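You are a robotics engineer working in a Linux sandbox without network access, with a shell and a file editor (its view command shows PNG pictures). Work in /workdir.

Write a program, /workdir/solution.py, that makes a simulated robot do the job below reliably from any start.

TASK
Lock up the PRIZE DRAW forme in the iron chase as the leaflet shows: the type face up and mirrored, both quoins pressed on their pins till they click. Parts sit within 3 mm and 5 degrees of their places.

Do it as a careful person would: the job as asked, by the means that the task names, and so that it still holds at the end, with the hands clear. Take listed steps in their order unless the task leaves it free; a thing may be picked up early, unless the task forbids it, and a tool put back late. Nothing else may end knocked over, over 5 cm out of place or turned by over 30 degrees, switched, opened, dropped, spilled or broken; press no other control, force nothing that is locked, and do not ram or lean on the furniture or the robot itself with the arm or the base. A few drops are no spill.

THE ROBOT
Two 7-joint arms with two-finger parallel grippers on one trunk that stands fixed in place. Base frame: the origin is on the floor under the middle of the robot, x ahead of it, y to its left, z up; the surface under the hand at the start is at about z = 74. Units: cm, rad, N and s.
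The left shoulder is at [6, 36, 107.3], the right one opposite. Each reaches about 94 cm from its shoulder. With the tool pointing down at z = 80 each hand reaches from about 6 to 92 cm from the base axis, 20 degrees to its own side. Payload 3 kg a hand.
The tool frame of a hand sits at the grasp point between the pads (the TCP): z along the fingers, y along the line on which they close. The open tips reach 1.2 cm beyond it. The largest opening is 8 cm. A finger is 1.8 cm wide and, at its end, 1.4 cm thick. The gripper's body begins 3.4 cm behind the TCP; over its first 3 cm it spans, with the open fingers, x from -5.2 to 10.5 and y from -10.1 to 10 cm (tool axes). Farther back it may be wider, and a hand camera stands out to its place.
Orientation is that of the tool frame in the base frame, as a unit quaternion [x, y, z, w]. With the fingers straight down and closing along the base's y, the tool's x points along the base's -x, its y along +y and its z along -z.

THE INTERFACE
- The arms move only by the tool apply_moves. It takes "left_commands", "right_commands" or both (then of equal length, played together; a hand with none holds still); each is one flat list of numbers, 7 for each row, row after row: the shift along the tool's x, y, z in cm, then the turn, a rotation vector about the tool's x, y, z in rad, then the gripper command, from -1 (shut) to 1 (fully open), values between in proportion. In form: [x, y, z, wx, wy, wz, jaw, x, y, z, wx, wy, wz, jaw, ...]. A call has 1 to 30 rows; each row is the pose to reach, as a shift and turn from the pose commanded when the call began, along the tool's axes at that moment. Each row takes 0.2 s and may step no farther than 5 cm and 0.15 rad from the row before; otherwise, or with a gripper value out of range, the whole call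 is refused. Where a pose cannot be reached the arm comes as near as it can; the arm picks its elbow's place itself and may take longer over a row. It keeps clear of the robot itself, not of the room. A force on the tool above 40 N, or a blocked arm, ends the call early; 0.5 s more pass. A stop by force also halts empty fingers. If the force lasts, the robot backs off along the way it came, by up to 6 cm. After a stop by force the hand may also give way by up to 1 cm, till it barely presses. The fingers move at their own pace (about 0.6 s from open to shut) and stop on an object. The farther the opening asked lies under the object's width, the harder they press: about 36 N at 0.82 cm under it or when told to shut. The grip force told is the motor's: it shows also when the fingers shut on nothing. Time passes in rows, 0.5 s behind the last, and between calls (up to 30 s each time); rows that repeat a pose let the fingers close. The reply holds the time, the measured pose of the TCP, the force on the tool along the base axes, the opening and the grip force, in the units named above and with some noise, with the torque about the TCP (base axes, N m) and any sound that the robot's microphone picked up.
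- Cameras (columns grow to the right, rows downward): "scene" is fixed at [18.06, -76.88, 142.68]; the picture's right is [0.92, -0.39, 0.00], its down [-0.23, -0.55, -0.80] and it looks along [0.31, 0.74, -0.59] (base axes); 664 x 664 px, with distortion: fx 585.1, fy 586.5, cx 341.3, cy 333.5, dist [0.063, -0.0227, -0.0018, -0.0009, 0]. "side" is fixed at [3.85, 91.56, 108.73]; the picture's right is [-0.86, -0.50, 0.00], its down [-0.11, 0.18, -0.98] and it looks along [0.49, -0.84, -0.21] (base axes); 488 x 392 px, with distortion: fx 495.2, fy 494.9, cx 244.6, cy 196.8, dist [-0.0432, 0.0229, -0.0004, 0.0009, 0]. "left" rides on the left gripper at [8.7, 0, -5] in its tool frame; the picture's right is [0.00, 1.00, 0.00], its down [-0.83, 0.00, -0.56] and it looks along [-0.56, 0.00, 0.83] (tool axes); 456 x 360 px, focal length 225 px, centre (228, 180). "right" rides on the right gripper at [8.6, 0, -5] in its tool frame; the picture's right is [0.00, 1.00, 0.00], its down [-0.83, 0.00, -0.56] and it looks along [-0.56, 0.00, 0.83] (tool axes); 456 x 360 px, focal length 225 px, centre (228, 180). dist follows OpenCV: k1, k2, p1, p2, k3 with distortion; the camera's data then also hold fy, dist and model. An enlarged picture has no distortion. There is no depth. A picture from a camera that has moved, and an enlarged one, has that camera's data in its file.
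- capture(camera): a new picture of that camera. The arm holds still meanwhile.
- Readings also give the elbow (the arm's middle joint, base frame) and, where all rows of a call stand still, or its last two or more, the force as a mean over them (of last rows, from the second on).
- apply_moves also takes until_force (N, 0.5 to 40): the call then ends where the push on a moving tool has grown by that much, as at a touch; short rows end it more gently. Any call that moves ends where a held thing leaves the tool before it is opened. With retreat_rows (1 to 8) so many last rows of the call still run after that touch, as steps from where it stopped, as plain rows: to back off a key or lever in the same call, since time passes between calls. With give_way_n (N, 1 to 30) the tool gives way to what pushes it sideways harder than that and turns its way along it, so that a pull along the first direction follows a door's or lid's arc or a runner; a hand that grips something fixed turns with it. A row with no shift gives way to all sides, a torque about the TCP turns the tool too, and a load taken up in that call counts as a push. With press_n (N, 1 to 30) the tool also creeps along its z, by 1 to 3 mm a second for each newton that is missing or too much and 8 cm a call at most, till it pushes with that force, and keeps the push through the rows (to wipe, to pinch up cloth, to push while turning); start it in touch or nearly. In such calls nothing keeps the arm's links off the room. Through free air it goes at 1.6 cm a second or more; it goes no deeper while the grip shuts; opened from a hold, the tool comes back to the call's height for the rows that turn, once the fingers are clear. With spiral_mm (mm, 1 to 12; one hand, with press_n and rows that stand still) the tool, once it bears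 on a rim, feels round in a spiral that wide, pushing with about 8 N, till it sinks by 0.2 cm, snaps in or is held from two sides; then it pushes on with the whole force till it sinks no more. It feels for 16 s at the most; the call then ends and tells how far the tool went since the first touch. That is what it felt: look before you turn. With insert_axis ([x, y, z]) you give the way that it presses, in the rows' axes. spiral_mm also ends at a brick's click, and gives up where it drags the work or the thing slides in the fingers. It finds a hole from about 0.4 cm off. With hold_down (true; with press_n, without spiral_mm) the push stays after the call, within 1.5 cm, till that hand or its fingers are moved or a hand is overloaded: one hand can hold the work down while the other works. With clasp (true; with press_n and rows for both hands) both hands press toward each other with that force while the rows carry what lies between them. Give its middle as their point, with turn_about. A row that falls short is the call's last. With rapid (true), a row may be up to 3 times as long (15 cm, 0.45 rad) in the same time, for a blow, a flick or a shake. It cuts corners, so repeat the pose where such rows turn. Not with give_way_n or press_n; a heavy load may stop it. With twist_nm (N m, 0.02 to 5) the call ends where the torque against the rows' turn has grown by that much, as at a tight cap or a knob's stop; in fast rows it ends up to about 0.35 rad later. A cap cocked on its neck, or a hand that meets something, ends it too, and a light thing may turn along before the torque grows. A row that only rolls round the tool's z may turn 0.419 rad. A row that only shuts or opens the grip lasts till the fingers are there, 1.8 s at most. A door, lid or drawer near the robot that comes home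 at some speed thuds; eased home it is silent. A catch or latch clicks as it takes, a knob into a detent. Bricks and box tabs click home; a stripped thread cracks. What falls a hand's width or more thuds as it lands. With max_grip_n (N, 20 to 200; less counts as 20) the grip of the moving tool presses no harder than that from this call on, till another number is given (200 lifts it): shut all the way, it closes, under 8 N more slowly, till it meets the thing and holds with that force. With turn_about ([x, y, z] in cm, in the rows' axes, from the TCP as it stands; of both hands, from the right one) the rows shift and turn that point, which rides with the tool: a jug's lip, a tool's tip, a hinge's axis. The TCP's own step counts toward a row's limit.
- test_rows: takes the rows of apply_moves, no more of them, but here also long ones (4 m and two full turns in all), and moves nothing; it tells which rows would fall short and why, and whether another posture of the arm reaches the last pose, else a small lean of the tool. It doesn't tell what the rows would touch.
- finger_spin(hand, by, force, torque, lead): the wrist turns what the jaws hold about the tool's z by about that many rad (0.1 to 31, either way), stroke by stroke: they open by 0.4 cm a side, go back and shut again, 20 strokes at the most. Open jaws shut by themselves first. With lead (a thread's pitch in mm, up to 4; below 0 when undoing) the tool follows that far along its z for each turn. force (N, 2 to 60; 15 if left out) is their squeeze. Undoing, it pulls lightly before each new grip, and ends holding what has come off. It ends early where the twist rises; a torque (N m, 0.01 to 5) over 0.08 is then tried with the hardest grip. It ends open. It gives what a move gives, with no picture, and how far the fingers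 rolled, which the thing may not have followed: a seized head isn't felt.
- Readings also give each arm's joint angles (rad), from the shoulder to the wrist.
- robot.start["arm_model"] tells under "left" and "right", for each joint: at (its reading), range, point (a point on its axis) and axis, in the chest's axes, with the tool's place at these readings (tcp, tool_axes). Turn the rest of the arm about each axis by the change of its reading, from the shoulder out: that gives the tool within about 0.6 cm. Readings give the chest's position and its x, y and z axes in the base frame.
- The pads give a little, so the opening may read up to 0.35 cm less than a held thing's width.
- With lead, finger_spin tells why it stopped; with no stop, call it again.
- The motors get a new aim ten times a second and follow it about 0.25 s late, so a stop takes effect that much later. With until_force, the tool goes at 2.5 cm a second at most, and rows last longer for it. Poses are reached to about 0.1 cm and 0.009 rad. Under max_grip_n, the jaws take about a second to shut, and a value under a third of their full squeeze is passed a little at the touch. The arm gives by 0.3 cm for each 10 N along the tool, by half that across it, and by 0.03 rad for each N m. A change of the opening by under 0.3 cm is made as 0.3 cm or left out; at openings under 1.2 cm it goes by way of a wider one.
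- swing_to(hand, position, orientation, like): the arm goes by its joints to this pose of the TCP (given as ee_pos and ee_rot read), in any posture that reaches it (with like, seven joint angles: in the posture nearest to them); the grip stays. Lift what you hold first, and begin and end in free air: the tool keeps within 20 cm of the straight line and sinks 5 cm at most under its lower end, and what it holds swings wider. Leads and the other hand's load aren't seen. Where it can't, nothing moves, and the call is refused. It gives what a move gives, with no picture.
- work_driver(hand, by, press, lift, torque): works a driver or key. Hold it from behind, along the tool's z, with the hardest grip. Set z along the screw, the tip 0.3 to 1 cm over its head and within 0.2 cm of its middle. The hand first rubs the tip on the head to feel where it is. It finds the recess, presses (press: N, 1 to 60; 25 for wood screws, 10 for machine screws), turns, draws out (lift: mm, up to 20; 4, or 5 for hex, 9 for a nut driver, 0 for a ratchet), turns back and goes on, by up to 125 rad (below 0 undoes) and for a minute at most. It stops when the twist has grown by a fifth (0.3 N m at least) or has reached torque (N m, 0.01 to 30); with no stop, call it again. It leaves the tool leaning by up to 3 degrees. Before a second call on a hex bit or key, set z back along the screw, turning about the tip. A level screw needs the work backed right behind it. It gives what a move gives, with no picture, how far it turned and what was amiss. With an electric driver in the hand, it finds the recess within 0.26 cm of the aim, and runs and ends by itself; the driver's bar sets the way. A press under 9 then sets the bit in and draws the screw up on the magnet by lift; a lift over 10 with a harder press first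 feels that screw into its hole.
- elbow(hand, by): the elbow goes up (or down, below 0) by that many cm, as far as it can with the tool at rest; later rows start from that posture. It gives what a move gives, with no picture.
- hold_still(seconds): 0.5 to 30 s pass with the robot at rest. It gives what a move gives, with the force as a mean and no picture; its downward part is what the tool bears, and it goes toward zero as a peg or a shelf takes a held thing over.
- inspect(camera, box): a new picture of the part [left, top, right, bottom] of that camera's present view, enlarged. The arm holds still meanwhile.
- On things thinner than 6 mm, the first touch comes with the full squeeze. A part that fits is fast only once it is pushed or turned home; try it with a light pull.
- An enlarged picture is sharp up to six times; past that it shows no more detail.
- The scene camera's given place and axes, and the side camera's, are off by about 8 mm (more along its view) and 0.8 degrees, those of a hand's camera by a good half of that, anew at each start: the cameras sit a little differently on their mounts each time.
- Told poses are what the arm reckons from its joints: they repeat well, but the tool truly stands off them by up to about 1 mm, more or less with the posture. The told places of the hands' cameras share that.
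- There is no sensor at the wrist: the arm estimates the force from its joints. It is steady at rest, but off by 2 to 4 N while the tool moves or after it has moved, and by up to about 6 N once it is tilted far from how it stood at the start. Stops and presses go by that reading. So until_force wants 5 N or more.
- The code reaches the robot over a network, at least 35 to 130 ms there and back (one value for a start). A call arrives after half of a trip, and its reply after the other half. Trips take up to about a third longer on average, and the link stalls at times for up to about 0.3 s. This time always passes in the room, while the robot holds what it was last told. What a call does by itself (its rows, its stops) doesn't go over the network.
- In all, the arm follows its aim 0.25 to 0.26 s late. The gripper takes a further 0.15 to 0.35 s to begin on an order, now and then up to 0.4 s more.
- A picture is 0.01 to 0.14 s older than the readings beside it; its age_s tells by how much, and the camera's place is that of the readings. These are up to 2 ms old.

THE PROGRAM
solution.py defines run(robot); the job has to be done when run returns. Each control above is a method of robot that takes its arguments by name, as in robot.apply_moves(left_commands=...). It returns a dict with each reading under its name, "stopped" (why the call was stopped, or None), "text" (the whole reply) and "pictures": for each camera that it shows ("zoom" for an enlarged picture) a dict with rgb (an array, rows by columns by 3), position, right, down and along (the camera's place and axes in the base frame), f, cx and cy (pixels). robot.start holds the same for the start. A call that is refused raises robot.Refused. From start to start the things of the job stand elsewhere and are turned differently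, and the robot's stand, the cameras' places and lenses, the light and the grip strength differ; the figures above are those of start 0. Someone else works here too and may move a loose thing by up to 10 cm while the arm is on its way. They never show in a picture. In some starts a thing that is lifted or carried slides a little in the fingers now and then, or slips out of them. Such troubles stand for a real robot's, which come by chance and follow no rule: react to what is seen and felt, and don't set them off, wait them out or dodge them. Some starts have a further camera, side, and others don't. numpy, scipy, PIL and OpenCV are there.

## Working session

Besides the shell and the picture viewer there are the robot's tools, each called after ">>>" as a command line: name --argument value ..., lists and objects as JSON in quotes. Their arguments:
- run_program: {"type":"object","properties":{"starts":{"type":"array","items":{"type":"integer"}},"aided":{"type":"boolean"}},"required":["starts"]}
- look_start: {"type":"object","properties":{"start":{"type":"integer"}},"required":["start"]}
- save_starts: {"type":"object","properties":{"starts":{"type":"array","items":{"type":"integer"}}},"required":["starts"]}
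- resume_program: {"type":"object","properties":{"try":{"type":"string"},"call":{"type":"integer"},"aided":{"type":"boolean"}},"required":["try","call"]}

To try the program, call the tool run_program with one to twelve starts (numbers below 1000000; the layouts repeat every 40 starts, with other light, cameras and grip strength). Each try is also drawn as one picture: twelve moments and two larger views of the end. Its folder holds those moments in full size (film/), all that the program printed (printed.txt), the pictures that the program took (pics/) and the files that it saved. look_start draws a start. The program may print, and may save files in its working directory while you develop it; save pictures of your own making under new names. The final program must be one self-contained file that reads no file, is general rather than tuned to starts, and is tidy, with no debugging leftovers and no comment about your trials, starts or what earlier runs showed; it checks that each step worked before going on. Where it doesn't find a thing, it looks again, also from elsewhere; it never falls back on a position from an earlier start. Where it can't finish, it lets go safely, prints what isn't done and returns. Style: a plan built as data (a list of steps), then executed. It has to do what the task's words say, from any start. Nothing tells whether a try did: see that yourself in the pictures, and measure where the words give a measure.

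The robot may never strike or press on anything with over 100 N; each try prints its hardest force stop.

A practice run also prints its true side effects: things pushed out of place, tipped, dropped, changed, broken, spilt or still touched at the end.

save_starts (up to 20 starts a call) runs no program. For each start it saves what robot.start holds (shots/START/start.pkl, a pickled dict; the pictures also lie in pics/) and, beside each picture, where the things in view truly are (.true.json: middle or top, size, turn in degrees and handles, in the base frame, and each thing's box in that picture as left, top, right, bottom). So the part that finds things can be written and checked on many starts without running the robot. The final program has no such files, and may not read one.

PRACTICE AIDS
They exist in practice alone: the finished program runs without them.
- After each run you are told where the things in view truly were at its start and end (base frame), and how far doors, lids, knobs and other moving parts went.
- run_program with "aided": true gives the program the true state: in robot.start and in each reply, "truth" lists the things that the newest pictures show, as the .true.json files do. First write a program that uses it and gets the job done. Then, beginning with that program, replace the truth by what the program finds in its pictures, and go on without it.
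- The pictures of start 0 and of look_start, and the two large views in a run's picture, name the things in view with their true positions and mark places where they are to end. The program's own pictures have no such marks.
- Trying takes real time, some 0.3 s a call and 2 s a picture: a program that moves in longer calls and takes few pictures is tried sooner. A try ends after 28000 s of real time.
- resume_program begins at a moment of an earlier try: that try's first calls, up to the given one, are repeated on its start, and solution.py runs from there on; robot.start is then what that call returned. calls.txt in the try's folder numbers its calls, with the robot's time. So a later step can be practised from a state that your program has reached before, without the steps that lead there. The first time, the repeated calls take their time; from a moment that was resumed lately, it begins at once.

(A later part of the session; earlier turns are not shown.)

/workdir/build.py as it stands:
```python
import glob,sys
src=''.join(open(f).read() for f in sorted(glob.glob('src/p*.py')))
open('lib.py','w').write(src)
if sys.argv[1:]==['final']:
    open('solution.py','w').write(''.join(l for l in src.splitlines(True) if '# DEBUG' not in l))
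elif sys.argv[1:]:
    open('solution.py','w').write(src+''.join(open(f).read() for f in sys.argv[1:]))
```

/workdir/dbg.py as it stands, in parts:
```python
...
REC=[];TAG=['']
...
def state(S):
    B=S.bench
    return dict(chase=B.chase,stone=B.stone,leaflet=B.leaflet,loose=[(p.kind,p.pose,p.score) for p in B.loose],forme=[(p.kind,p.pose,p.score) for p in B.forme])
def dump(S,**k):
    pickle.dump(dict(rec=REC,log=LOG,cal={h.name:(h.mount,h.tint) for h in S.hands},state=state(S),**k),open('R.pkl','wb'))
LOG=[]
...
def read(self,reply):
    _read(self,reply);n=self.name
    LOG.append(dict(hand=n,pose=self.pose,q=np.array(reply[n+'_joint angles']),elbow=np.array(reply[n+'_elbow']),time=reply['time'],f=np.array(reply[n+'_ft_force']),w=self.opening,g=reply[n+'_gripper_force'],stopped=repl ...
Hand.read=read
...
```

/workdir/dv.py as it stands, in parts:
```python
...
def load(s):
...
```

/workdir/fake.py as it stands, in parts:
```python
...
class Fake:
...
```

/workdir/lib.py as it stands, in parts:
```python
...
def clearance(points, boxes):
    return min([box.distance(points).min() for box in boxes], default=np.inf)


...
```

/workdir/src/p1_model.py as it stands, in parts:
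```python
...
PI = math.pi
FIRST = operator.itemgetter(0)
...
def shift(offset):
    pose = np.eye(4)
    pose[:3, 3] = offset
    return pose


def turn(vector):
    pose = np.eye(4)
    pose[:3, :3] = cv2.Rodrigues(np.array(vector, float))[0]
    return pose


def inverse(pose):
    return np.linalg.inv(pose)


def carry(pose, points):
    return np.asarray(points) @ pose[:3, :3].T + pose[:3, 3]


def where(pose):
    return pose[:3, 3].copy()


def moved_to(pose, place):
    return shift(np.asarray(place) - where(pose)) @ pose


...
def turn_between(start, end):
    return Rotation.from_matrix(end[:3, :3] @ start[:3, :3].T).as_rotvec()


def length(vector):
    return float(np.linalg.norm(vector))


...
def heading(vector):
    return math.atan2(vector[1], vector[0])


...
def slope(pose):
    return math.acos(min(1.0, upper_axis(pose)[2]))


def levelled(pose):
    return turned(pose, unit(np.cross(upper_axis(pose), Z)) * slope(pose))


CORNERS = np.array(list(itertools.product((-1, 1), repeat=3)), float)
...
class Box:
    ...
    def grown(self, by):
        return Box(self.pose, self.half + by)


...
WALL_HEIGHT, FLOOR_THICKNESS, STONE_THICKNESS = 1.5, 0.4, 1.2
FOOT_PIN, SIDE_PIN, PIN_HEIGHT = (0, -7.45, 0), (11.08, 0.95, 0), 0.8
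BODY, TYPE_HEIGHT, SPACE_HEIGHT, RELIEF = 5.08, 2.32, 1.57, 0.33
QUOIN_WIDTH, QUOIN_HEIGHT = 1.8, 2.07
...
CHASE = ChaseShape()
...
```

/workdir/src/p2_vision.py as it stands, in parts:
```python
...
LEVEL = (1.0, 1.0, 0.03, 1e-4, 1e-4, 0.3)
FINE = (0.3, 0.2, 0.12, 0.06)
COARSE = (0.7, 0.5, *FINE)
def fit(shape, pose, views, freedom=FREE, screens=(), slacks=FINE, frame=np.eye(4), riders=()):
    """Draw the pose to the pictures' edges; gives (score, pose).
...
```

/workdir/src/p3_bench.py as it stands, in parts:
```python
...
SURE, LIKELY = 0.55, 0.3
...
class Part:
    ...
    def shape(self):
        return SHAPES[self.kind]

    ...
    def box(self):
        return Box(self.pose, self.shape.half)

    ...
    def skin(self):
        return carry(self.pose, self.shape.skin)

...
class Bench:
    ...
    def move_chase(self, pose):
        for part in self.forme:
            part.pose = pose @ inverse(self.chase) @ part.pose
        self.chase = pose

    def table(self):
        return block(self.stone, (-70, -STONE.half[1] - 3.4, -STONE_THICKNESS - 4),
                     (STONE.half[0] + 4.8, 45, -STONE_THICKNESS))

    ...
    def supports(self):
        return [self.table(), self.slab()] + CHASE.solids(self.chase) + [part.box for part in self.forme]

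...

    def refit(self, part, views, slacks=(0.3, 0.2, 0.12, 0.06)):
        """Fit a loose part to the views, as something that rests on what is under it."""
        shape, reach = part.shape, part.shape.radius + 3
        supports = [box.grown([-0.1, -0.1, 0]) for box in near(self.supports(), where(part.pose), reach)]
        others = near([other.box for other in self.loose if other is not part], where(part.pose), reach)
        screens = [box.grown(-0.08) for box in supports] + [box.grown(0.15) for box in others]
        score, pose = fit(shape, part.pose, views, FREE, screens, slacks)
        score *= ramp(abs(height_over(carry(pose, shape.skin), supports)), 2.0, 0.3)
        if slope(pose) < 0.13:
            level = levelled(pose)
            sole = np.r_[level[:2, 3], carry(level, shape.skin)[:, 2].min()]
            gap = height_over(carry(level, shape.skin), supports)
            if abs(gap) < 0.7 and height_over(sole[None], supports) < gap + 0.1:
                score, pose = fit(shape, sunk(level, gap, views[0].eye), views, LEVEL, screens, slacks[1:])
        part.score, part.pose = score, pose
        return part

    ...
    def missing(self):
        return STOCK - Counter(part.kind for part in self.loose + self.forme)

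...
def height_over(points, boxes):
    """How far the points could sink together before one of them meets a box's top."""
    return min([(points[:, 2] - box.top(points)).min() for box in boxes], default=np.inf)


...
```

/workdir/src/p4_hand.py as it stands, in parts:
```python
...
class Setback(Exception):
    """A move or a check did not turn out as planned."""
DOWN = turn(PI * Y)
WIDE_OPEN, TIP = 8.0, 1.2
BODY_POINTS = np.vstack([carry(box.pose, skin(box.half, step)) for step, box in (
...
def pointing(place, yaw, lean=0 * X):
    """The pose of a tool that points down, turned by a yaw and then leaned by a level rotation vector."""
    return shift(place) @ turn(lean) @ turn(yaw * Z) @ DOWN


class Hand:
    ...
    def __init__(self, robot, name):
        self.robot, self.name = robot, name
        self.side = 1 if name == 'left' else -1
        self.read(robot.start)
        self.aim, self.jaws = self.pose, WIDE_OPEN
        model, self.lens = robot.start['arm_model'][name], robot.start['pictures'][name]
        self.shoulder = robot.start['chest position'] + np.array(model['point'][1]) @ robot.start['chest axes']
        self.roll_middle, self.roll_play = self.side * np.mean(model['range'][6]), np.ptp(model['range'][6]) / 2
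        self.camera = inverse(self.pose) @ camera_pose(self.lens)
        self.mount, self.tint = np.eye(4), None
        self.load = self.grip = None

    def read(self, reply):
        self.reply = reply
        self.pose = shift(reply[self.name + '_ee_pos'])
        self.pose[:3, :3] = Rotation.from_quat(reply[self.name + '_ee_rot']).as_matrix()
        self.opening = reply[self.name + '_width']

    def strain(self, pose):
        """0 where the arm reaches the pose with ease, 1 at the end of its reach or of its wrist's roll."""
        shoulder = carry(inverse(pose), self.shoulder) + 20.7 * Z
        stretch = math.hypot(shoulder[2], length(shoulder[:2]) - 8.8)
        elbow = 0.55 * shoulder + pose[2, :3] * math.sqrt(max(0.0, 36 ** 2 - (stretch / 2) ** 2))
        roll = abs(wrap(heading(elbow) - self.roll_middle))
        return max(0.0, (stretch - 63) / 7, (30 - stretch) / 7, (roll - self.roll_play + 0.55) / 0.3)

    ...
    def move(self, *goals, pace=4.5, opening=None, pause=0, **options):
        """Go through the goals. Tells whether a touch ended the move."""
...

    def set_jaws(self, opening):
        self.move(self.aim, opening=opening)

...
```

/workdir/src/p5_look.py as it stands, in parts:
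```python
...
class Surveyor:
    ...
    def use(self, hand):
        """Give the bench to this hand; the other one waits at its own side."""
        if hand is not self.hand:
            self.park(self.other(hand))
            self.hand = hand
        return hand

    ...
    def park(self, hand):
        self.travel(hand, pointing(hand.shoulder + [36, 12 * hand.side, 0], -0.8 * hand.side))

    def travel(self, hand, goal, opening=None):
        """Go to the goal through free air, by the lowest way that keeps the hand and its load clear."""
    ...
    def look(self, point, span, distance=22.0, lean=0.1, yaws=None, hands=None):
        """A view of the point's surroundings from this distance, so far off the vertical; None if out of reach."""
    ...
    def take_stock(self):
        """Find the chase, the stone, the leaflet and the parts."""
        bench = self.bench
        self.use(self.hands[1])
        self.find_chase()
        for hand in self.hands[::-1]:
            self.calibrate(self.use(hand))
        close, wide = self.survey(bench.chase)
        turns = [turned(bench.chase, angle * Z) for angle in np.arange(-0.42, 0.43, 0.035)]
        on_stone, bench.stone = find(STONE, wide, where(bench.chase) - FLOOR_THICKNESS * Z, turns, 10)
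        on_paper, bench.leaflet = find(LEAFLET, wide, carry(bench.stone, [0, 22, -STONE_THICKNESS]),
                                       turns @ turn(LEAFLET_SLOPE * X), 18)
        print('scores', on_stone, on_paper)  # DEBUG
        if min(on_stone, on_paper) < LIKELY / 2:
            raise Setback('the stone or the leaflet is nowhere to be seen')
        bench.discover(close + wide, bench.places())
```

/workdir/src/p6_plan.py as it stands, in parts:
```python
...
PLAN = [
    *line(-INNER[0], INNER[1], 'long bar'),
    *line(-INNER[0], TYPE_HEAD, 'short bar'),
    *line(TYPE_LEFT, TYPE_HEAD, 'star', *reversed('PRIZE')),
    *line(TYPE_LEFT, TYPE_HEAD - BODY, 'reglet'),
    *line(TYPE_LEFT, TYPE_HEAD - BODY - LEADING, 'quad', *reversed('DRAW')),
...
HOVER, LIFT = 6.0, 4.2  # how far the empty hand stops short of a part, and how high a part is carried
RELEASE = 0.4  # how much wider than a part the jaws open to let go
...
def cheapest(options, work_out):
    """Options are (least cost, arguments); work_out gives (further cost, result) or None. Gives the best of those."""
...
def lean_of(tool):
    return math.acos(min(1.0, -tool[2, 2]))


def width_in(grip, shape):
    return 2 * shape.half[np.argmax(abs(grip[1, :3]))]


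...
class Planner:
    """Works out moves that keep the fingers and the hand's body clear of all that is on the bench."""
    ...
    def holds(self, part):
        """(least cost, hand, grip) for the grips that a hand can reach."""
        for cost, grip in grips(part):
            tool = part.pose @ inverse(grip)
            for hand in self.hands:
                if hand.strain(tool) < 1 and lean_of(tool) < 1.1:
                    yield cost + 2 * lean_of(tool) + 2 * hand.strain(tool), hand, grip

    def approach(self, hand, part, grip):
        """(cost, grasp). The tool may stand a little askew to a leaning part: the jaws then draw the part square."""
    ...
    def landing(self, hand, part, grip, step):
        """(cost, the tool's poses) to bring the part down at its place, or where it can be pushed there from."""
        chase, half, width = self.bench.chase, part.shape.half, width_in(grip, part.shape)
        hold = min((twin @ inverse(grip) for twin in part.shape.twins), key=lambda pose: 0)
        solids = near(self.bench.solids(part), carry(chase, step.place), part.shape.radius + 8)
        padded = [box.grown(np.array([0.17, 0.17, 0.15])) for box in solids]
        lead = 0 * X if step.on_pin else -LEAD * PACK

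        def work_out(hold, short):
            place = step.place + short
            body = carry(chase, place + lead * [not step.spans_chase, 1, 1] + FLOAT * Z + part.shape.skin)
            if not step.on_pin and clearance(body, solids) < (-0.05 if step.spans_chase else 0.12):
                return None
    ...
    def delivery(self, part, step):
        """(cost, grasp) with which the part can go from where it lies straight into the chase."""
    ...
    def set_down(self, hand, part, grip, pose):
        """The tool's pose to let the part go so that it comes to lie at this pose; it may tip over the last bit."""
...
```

```bash
cd /workdir && python - <<'E'
def sub(f,*prs):
    s=open(f).read()
    for a,b in prs:
        assert a in s,(f,a)
        s=s.replace(a,b)
    open(f,'w').write(s)
open('ed.py','w').write('''def sub(f,*prs):
    import glob
    f=glob.glob(f'src/{f}*')[0] if len(f)==2 else f
    s=open(f).read()
    for a,b in prs:
        assert s.count(a)==1,(f,a,s.count(a))
        s=s.replace(a,b)
    open(f,'w').write(s)
''')
sub('src/p4_hand.py',("WIDE_OPEN, TIP = 8.0, 1.2","WIDE_OPEN, TIP, FINGER_WIDTH, FINGER_THICKNESS = 8.0, 1.2, 1.8, 1.38"),
("        self.load = self.grip = None\n","        self.load = self.grip = None\n        self.is_parked = False\n"),
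("    def set_jaws(self, opening):","""    def creep(self, *goals, pace=0.5):
        \"\"\"Go slowly and stop at a touch. Gives how far short of the last goal that was.\"\"\"
        self.move(*goals, pace=pace, until_force=8)
        return length(where(goals[-1]) - where(self.aim))

    def set_jaws(self, opening):"""))
sub('src/p5_look.py',("            self.hand = hand\n","            self.hand, hand.is_parked = hand, False\n"),
("-0.8 * hand.side))\n","-0.8 * hand.side))\n        hand.is_parked = True\n"),
("FLOOR_THICKNESS * Z, turns, 10)","FLOOR_THICKNESS * Z, turns, 10, FLAT)"),("LEAFLET_SLOPE * X), 18)","LEAFLET_SLOPE * X), 18, FLAT)"))
sub('src/p2_vision.py',("FINE = (","FLAT = (1.0, 1.0, 1e-4, 1e-4, 1e-4, 0.3)\nFINE = ("))
sub('src/p6_plan.py',("        hold = min((twin @ inverse(grip) for twin in part.shape.twins), key=lambda pose: 0)\n",""))
sub('src/p3_bench.py',("    def table(self):","""    def follow_chase(self, view, screens=()):
        \"\"\"The chase is loose on the stone: find where it stands now.\"\"\"
        screens = [*screens, *[part.box.grown(-0.05) for part in self.forme + self.loose]]
        score, pose = fit(CHASE, self.chase, [view], (0.2, 0.2, 1e-4, 1e-4, 1e-4, 0.015), screens, riders=self.forme)
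        print('   chase', round(score, 2), where(pose) - where(self.chase), round(turn_between(self.chase, pose)[2], 4))  # DEBUG
        if score > LIKELY / 2:
            self.move_chase(pose)

    def table(self):"""))
E
cat > src/p7_work.py <<'E'


# ---------------------------------------------------------------- doing the job

TRIES = 16  # moves and looks that one step may take


class Compositor(Surveyor):
    """Carries out the steps. After every move it looks again and chooses the next from what it sees."""

    def __init__(self, robot):
        super().__init__(robot)
        self.planner = Planner(self.bench, self.hands)

    def lose(self, part, why):
        if part in self.bench.loose:
            self.bench.loose.remove(part)
        self.last_seen = where(part.pose)
        raise Setback(f'the {part.kind} {why}')

    def pick(self, grasp):
        hand, part = self.use(grasp.hand), grasp.part
        self.travel(hand, grasp.tool @ shift(-HOVER * Z), grasp.opening)
        before = part.pose  # DEBUG
        self.bench.refit(part, [hand.view(where(part.pose), part.shape.radius + 2)])
        print('   hover', round(part.score, 2), where(part.pose) - where(before), round(slope(part.pose), 3))  # DEBUG
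        if part.score < LIKELY:
            self.lose(part, 'is not where it was')
        found = self.planner.approach(hand, part, grasp.grip)
        if not found:
            raise Setback(f'there is no room for the fingers at the {part.kind}')
        grasp = found[1]
        if abs(grasp.opening - hand.jaws) > 0.1:
            hand.set_jaws(grasp.opening)
        if hand.creep(grasp.tool @ shift(-2.5 * Z), grasp.tool) > 0.25:
            self.lose(part, 'or something next to it was in the way')
        hand.set_jaws(0)
        print('   width', hand.opening, width_in(grasp.grip, part.shape), hand.reply[hand.name + '_gripper_force'])  # DEBUG
        if not -0.4 < hand.opening - width_in(grasp.grip, part.shape) < 0.25:
            hand.set_jaws(grasp.opening)
            self.lose(part, 'is not square between the fingers')
        self.bench.loose.remove(part)
        hand.load, hand.grip = part, grasp.grip
        hand.move(shift(LIFT * Z) @ hand.aim, pace=1.5)

    def check_load(self, hand):
        """See how the part sits in the fingers now, and where the chase stands."""
        part, view, fits = hand.load, hand.view(), []
        for x, z, pitch in itertools.product((0, -0.6, 0.6), (0, 0.5), (0, -0.2, 0.2)):
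            guess = view.tool @ shift([x, 0, z]) @ turn(pitch * Y) @ hand.grip
            fits.append(fit(part.shape, guess, [view], (0.3, 0.03, 0.2, 0.003, 0.1, 0.003), frame=view.tool))
            if fits[0][0] > SURE:
                break
        score, pose = max(fits, key=FIRST)
        print('   in hand', round(score, 2), len(fits), where(inverse(view.tool) @ pose) - where(hand.grip), turn_between(hand.grip, inverse(view.tool) @ pose))  # DEBUG
        if score > LIKELY / 2:
            hand.grip = inverse(view.tool) @ pose
        self.bench.follow_chase(view, [Box(pose, part.shape.half + 0.1)])

    def let_go(self, hand, play=RELEASE):
        part, hand.load = hand.load, None
        part.pose = levelled(hand.pose @ hand.grip)
        self.bench.settle(part)
        self.bench.loose.append(part)
        hand.set_jaws(width_in(hand.grip, part.shape) + play)
        hand.move(shift(LIFT * Z) @ hand.aim, pace=1.5)

    def put_in(self, hand, step):
        """Bring the held part down in the chase."""
        def course():
            found = self.planner.landing(hand, hand.load, hand.grip, step)
            if not found:
                raise Setback(f'the {step.kind} cannot go in as it is held')
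            return found[1]

        for height in (LIFT - FLOOR_THICKNESS, SPACE_HEIGHT + 0.6)[:1 + step.on_pin]:
            entry = course()[0]
            sole = carry(inverse(self.bench.chase) @ entry @ hand.grip, CORNERS * hand.load.shape.half)[:, 2].min()
            self.travel(hand, shift((height - sole) * Z) @ entry)
            self.check_load(hand)
        entry, *slides = course()
        print('   landing', [where(inverse(self.bench.chase) @ pose @ hand.grip) - step.place for pose in course()])  # DEBUG
        if hand.creep(moved_to(entry, [*entry[:2, 3], hand.aim[2, 3] - 0.3]), entry, pace=0.35) > 0.2:
            raise Setback(f'the {step.kind} came down on something')
        for pose in slides:
            hand.creep(pose, pace=0.2)
        self.let_go(hand)

    def view_place(self, part, step):
        """Look at the part in the chase."""
        view = self.look(carry(self.bench.chase, 0.5 * step.place), 10, 22)
        self.bench.follow_chase(view)
        self.bench.refit(part, [view])
        print('   seen', round(part.score, 2), 'off', where(inverse(self.bench.chase) @ part.pose) - step.place, 'slope', round(slope(part.pose), 3), 'lag', [round(self.lag(part, step, way), 2) for way in (Y, -X)])  # DEBUG
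        if part.score < LIKELY / 2:
            self.lose(part, 'is not where it was put')

    def lag(self, part, step, way):
        """How far the part's hindmost corner is from where it belongs, in this direction of the chase."""
        corners = carry(inverse(self.bench.chase) @ part.pose, CORNERS * part.shape.half)
        return (step.place - way * part.shape.half) @ way - (corners @ way).min()

    def is_near(self, part, step):
        """Does the part lie on the chase's floor, so that pushes bring it to its place?"""
        place = self.bench.chase @ shift(step.place)
        x, y, z = carry(inverse(place), where(part.pose))
        is_square = min(length(turn_between(place, part.pose @ twin)) for twin in part.shape.twins) < 0.25
        if step.on_pin:
            return is_square and math.hypot(x, y) < 0.3 and z < PIN_HEIGHT + 0.2
        return is_square and -0.3 < x < 3 and -3 < y < 0.3 and z < 0.15 and slope(part.pose) < 0.03

    def push(self, part, step, way):
        found = self.planner.push(part, step, way)
        if not found:
            raise Setback(f'there is no room to push the {part.kind}')
        hand, opening, start, end = found
        print('   push', way, hand.name, opening, where(inverse(self.bench.chase) @ start), where(inverse(self.bench.chase) @ end), round(heading((inverse(self.bench.chase) @ end)[:3, 0]), 1))  # DEBUG
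        self.travel(self.use(hand), shift(3.5 * Z) @ start, opening)
        if hand.creep(start) > 0.2:
            raise Setback('the fingers came down on something')
        hand.creep(end, pace=0.2)
        part.pose = shift(self.lag(part, step, way) * self.bench.chase[:3, :3] @ way) @ part.pose
        back = shift(-0.3 * self.bench.chase[:3, :3] @ way) @ hand.aim
        hand.move(back, back, shift(LIFT * Z) @ back, pace=1.5)

    def press(self, part, step):
        """Press the quoin home with the shut fingers. Tells whether it clicked."""
        top = self.bench.chase @ shift(step.place + (QUOIN_HEIGHT / 2 + TIP) * Z)
        tools = [(hand, top @ pointing(0 * X, quarter * PI / 2)) for hand in self.hands for quarter in range(4)]
        hand, tool = min(tools, key=lambda each: 10 * each[0].strain(each[1]) + 20 * each[0].is_parked
                         + len(each[0].course(each[0].aim, each[1])))
        self.travel(self.use(hand), shift(3.0 * Z) @ tool, 0)
        hand.creep(shift(-0.3 * Z) @ tool, pace=0.3)
        heard = hand.reply['text']
        print('   touch', where(hand.pose) - where(tool), heard)  # DEBUG
        hand.move(shift(-1.0 * Z) @ tool, pace=0.1, until_force=26, pause=2)
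        heard += hand.reply['text']
        print('   press', where(hand.pose) - where(tool), hand.reply['text'])  # DEBUG
        hand.move(shift(3.0 * Z) @ tool, pace=1.0)
        return 'click' in heard

    def set_aside(self, part, step):
        """Put the part down elsewhere on the stone, face up and so that a hand can take it into the chase."""
        planner, options = self.planner, []
        for cost, hand, grip in planner.holds(part):
            options += [(cost + 3 * lean_of(twin @ inverse(grip)), hand, grip, twin)
                        for twin in part.shape.twins if (twin @ inverse(grip))[2, 2] < -0.3]
        spots = sorted(planner.spots(part, np.eye(4)), key=FIRST)

        def work_out(hand, grip, twin):
            taken = planner.approach(hand, part, grip)
            for _, pose in spots[:150] if taken else ():
                if planner.set_down(hand, part, grip, pose @ twin):
                    now, part.pose = part.pose, pose
                    onward, part.pose = planner.delivery(part, step), now
                    if onward:
                        return 0, (taken[1], pose @ twin)
            return None

        found = cheapest(options, work_out)
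        if not found:
            raise Setback(f'no hand can take the {part.kind}')
        grasp, pose = found[1]
        print('   aside', grasp.hand.name, where(pose))  # DEBUG
        self.pick(grasp)
        self.lay_down(grasp.hand, pose)

    def lay_down(self, hand, pose):
        part = hand.load
        tool = self.planner.set_down(hand, part, hand.grip, pose)
        self.travel(hand, shift(LIFT * Z) @ tool)
        self.check_load(hand)
        hand.creep(self.planner.set_down(hand, part, hand.grip, pose))
        self.let_go(hand, 2 * RELEASE)
        self.bench.refit(part, [self.look(where(pose), part.shape.radius + 3)], COARSE)
        if part.score < LIKELY:
            self.lose(part, 'is not where it was put')

    def fetch(self, step):
        """Bring a part for the step into the chase, or else to where that can be done from."""
        parts = [part for part in self.bench.loose if part.kind == step.kind]
        if not parts:
            raise Setback(f'no {step.kind} is to be seen')
        ways = [way for way in (self.planner.delivery(part, step) for part in parts) if way]
        if not ways:
            self.set_aside(max(parts, key=lambda part: part.is_face_up), step)
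            return
        cost, grasp = min(ways, key=FIRST)
        print('   grasp', grasp.hand.name, round(cost, 2), where(inverse(grasp.grip)), 'lean', round(lean_of(grasp.tool), 2), 'open', round(grasp.opening, 2))  # DEBUG
        self.pick(grasp)
        self.put_in(grasp.hand, step)
        self.view_place(grasp.part, step)

    def recover(self):
        """Get the hand clear after a setback, and find out how things lie."""
        hand = self.hand
        if hand.load and hand.opening < 0.6:
            self.last_seen, hand.load = where(hand.pose), None
        hand.move(shift(LIFT * Z) @ hand.aim, pace=1.5)

    def do(self, step):
        pushes = Counter()
        for _ in range(TRIES):
            try:
                part = next((part for part in self.bench.loose if part.kind == step.kind and self.is_near(part, step)), None)
                if self.hand.load:
                    part = self.hand.load
                    self.put_in(self.hand, step)
                    self.view_place(part, step)
                elif not part:
                    self.fetch(step)
                elif step.on_pin:
                    clicked = self.press(part, step)
                    self.view_place(part, step)
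                    break
                else:
                    ways = [way for way in (Y, -X)[:2 - step.spans_chase]
                            if self.lag(part, step, way) > 0.1 + 0.07 * pushes[tuple(way)]]
                    if not ways:
                        break
                    pushes[tuple(ways[0])] += 1
                    self.push(part, step, ways[0])
                    self.view_place(part, step)
            except Setback as setback:
                print(f'{step.kind}: {setback}')
                self.recover()
        else:
            raise Setback(f'the {step.kind} does not go into its place')
        self.bench.loose.remove(part)
        self.bench.forme.append(part)
E
python - <<'E'
from ed import sub
sub('p3',("    def refit(self, part","""    def settle(self, part):
        \"\"\"Let the part sink onto what is under its middle.\"\"\"
        sole = carry(part.pose, 0.5 * part.shape.skin) * [1, 1, 0] + part.skin[:, 2].min() * Z
        part.pose = shift(-height_over(sole, self.supports()) * Z) @ part.pose

    def refit(self, part"""))
E
cat > x3.py <<'E'
def run(robot):
    S=Compositor(robot)
    try:
        TAG[0]='stock';S.take_stock()
        print('t',S.hand.reply['time'],len(REC),where(S.bench.chase),S.bench.missing(),[(p.kind,round(p.score,2)) for p in S.bench.loose if p.score<.6])
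        for i,st in enumerate(PLAN):
            TAG[0]=str(i);snap(S);print(i,st.kind,'t',S.hand.reply['time'],'pic',len(REC));S.do(st)
    except Exception: traceback.print_exc()
    dump(S)
E
cat >> dbg.py <<'E'
SNAP={}
def snap(S): SNAP[TAG[0]]=dict(state(S),time=max(h.reply['time'] for h in S.hands),hand=S.hand.name,aims={h.name:(h.aim,h.jaws) for h in S.hands})
E
sed -i 's/dict(rec=REC,log=LOG,/dict(rec=REC,log=LOG,snap=SNAP,/' dbg.py
cat > t_plan.py <<'E'
"dry planning on true layouts"
from dv import *
from fake import Fake
for s in map(int,sys.argv[1:]):
    B0=pickle.load(open(f'v/B{s}.pkl','rb'));S=Compositor(Fake(s));B=S.bench
    B.chase,B.stone,B.leaflet,B.loose=B0.chase,B0.stone,B0.leaflet,B0.loose;B.stone[2,3]=B.chase[2,3]-.4
    P=S.planner
    for st in PLAN:
        t=time.time();ws=[w for w in(P.delivery(p,st) for p in B.loose if p.kind==st.kind) if w]
        if ws:
            c,g=min(ws,key=FIRST);L=P.landing(g.hand,g.part,g.grip,st)[1];p=g.part;e=inverse(B.chase)@L[-1]
            o=f'{g.hand.name[0]} c{c:.1f} w{width_in(g.grip,p.shape):.1f} op{g.opening:.1f} tcp{(where(e)-where(e@g.grip)).round(1)} lean{lean_of(g.tool):.2f}/{lean_of(e):.2f} end{(where(e@g.grip)-st.place).round(2)}'
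            p.pose=levelled(L[-1]@g.grip);B.settle(p)
            for way in(Y,-X):
                if S.lag(p,st,way)>.1 or st in PLAN[-4:-2]:
                    r=P.push(p,st,way);o+=' push '+(f'{r[0].name[0]}{r[1]}{where(inverse(B.chase)@r[2]).round(1)}' if r else 'NONE');p.pose=shift(S.lag(p,st,way)*B.chase[:3,:3]@way)@p.pose
        else: o='NO DIRECT';p=([p for p in B.loose if p.kind==st.kind]+[Part(st.kind,None)])[0]
        print(s,st.kind,o,f'{time.time()-t:.1f}s')
        if p in B.loose: B.loose.remove(p)
        p.pose=B.chase@shift(st.place);B.forme.append(p)
E
python build.py dbg.py x3.py && python t_plan.py 13 15
```

```text
13 long bar r c2.9 w1.7 op3.4 tcp[ 9.6 -0.   0.8] lean0.00/0.00 end[-0.12 -1.8   0.18] push l0[-1.8  3.1  1.6] 4.6s
13 short bar r c3.9 w2.1 op3.8 tcp[ 0.  -5.   0.8] lean0.19/0.20 end[1.8  0.12 0.18] push l0[-6.3  1.   1.6] 13.8s
13 star l c1.1 w4.0 op5.7 tcp[0.  0.  1.4] lean0.00/0.00 end[-0.12  0.12  0.35] 1.2s
13 E l c1.1 w5.1 op6.8 tcp[0.  0.  1.4] lean0.00/0.00 end[-0.12  0.12  0.35] 0.8s
13 Z l c2.3 w2.9 op4.6 tcp[0.  0.  1.2] lean0.40/0.00 end[1.8  0.12 0.18] push l0[2.8 4.2 1.6] 2.3s
13 I l c1.5 w1.8 op3.5 tcp[0.  0.  1.2] lean0.00/0.00 end[1.8  0.12 0.18] push l0[4.6 4.2 1.6] 2.9s
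13 R l c1.9 w3.3 op5.0 tcp[0.  0.  1.2] lean0.00/0.00 end[1.8  0.12 0.18] push r0[8.4 4.2 2.2] 4.9s
13 P l c2.6 w3.1 op4.2 tcp[0.  0.  1.2] lean0.00/0.00 end[1.8  0.12 0.18] push r0[10.8  4.2  2.2] 4.0s
13 reglet r c1.9 w1.3 op3.0 tcp[ 1.8 -0.   0.8] lean0.00/0.00 end[-0.12 -1.8   0.2 ] push l0[-1.  -2.7  1.6] 1.7s
13 quad l c2.7 w2.3 op4.0 tcp[0.  0.  0.8] lean0.05/0.00 end[1.8  0.12 0.18] push l0[-4.  -2.2  1.6] 6.3s
13 W l c1.1 w5.0 op6.7 tcp[0.  0.  1.4] lean0.00/0.00 end[-0.12  0.12  0.35] 3.4s
13 A l c2.4 w3.7 op5.4 tcp[0.  0.  1.2] lean0.44/0.00 end[1.8  0.12 0.18] push r0[ 4.7 -2.2  2.2] 6.5s
13 R l c2.1 w3.3 op5.0 tcp[0.  0.  1.2] lean0.00/0.00 end[1.8  0.12 0.18] push r0[ 8.  -2.2  2.2] 5.4s
13 D l c1.5 w3.5 op5.2 tcp[0.  0.  1.2] lean0.00/0.00 end[1.8  0.12 0.18] push l0[10.8 -2.2  2.2] 5.1s
13 short bar r c4.7 w2.1 op3.8 tcp[ 0.  -4.8  1. ] lean0.14/0.00 end[-0.12 -2.15  0.18] push NONE push r3.2[13.2 -0.7  1.6] 6.6s
13 long bar r c5.7 w1.7 op3.4 tcp[ 9.5 -0.   1.5] lean0.00/0.02 end[-0.12  0.12  0.67] push l3.2[-1.8 -9.6  1.6] push NONE 10.0s
13 long quoin l c4.0 w5.4 op7.1 tcp[-0.   0.   1.3] lean0.00/0.00 end[ 0.  -0.   0.6] 1.2s
13 short quoin r c2.5 w4.0 op5.7 tcp[0.  0.  1.3] lean0.38/0.00 end[-0.   -0.    0.53] 2.0s
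15 long bar l c3.9 w1.7 op3.4 tcp[-9.6  0.   0.8] lean0.00/0.00 end[-0.12 -1.8   0.18] push l0[-4.1  3.1  1.6] 1.9s
15 short bar l c3.0 w2.1 op3.8 tcp[0.  0.  0.8] lean0.00/0.00 end[1.8  0.12 0.18] push l0[-6.3  1.   1.6] 4.8s
15 star l c1.1 w4.0 op5.7 tcp[0.  0.  1.4] lean0.00/0.00 end[-0.12  0.12  0.35] 1.1s
15 E l c2.1 w2.7 op4.4 tcp[ 0.  -1.6  1.2] lean0.00/0.00 end[1.8  0.12 0.18] push l0[-0.1  4.2  1.6] 2.3s
15 Z l c1.5 w5.1 op6.8 tcp[0.  0.  1.4] lean0.00/0.00 end[-0.12  0.12  0.35] 2.2s
15 I l c3.0 w5.1 op6.8 tcp[0.  0.  1.4] lean0.21/0.00 end[0.55 0.12 0.35] push l0[3.3 4.2 1.6] 9.1s
15 R l c2.1 w5.1 op6.8 tcp[0.  0.  1.4] lean0.00/0.00 end[-0.12  0.12  0.35] 7.6s
15 P l c4.0 w5.1 op6.8 tcp[0.  0.  1.4] lean0.00/0.00 end[-0.12  0.12  0.35] 3.1s
15 reglet r c3.6 w1.3 op3.0 tcp[8.  0.  0.8] lean0.00/0.00 end[-0.12 -1.8   0.2 ] push l0[-1.  -2.7  1.6] 3.5s
15 quad NO DIRECT 0.0s
15 W l c1.1 w5.0 op6.7 tcp[0.  0.  1.4] lean0.00/0.00 end[-0.12  0.12  0.35] 2.9s
15 A l c1.5 w3.7 op5.4 tcp[0.  0.  1.2] lean0.00/0.00 end[1.8  0.12 0.18] push l0[ 4.7 -2.2  2.3] 5.9s
15 R l c3.3 w3.3 op5.0 tcp[0.  0.  1.2] lean0.00/0.00 end[1.8  0.12 0.18] push l0[ 7.5 -2.2  1.6] 5.2s
15 D l c1.5 w3.5 op5.2 tcp[0.  0.  1.2] lean0.00/0.00 end[1.8  0.12 0.18] push l0[10.8 -2.2  2.2] 4.2s
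15 short bar r c2.5 w2.1 op3.8 tcp[ 0.  -4.8  0.8] lean0.00/0.00 end[-0.12 -2.15  0.18] push NONE push r3.2[13.2 -0.7  1.6] 8.8s
15 long bar r c9.2 w1.7 op3.4 tcp[11.   0.   1.3] lean0.38/0.39 end[-0.12  0.12  0.53] push l3.2[ 3.9 -9.6  1.6] push NONE 2.3s
15 long quoin l c2.1 w5.4 op7.1 tcp[0.  0.  1.3] lean0.00/0.00 end[-0.   0.   0.6] 1.9s
15 short quoin r c3.0 w4.0 op5.7 tcp[0.  0.  1.3] lean0.36/0.00 end[0.   0.   0.53] 3.5s
```

```bash
cd /workdir && python - <<'E'
from ed import sub
sub('p6',("(0, 0.55, 1.0, 1.8, 2.15)","(0, 0.55, 1.0, 1.6, 1.8)"),
("""            drop = max(FLOAT""","""            if short.any() and clearance(body + chase[:3, :3] @ (1.85 * np.sign(short) - lead * (short != 0) + PIN_HEIGHT * Z), solids) < 0:
                return None
            drop = max(FLOAT"""),
("return 4 * drop ** 2,","return 4 * drop ** 2 + (step.on_pin and width > 2),"),("OVERSHOOT = 0.12","OVERSHOOT = 0.16"))
E
python build.py dbg.py x3.py && python t_plan.py 13 | tail -5
```

```text
13 D l c1.5 w3.5 op5.2 tcp[0.  0.  1.2] lean0.00/0.00 end[1.8  0.16 0.18] push l0[10.8 -2.2  2.2] 6.2s
13 short bar r c5.0 w2.1 op3.8 tcp[ 0.  -5.3  1. ] lean0.14/0.00 end[-0.16 -1.6   0.18] push r0[ 8.9 -7.4  1.6] push r3.2[13.2 -0.7  1.6] 8.1s
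13 long bar r c5.7 w1.7 op3.4 tcp[ 9.5 -0.   1.5] lean0.00/0.02 end[-0.16  0.16  0.67] push l3.2[-1.8 -9.6  1.6] push NONE 8.4s
13 long quoin l c5.0 w5.4 op7.1 tcp[-0.   0.   1.3] lean0.00/0.00 end[ 0.  -0.   0.6] 1.6s
13 short quoin r c2.8 w1.8 op3.5 tcp[0.  0.  1.3] lean0.38/0.00 end[-0.   0.   0.6] 2.5s
```

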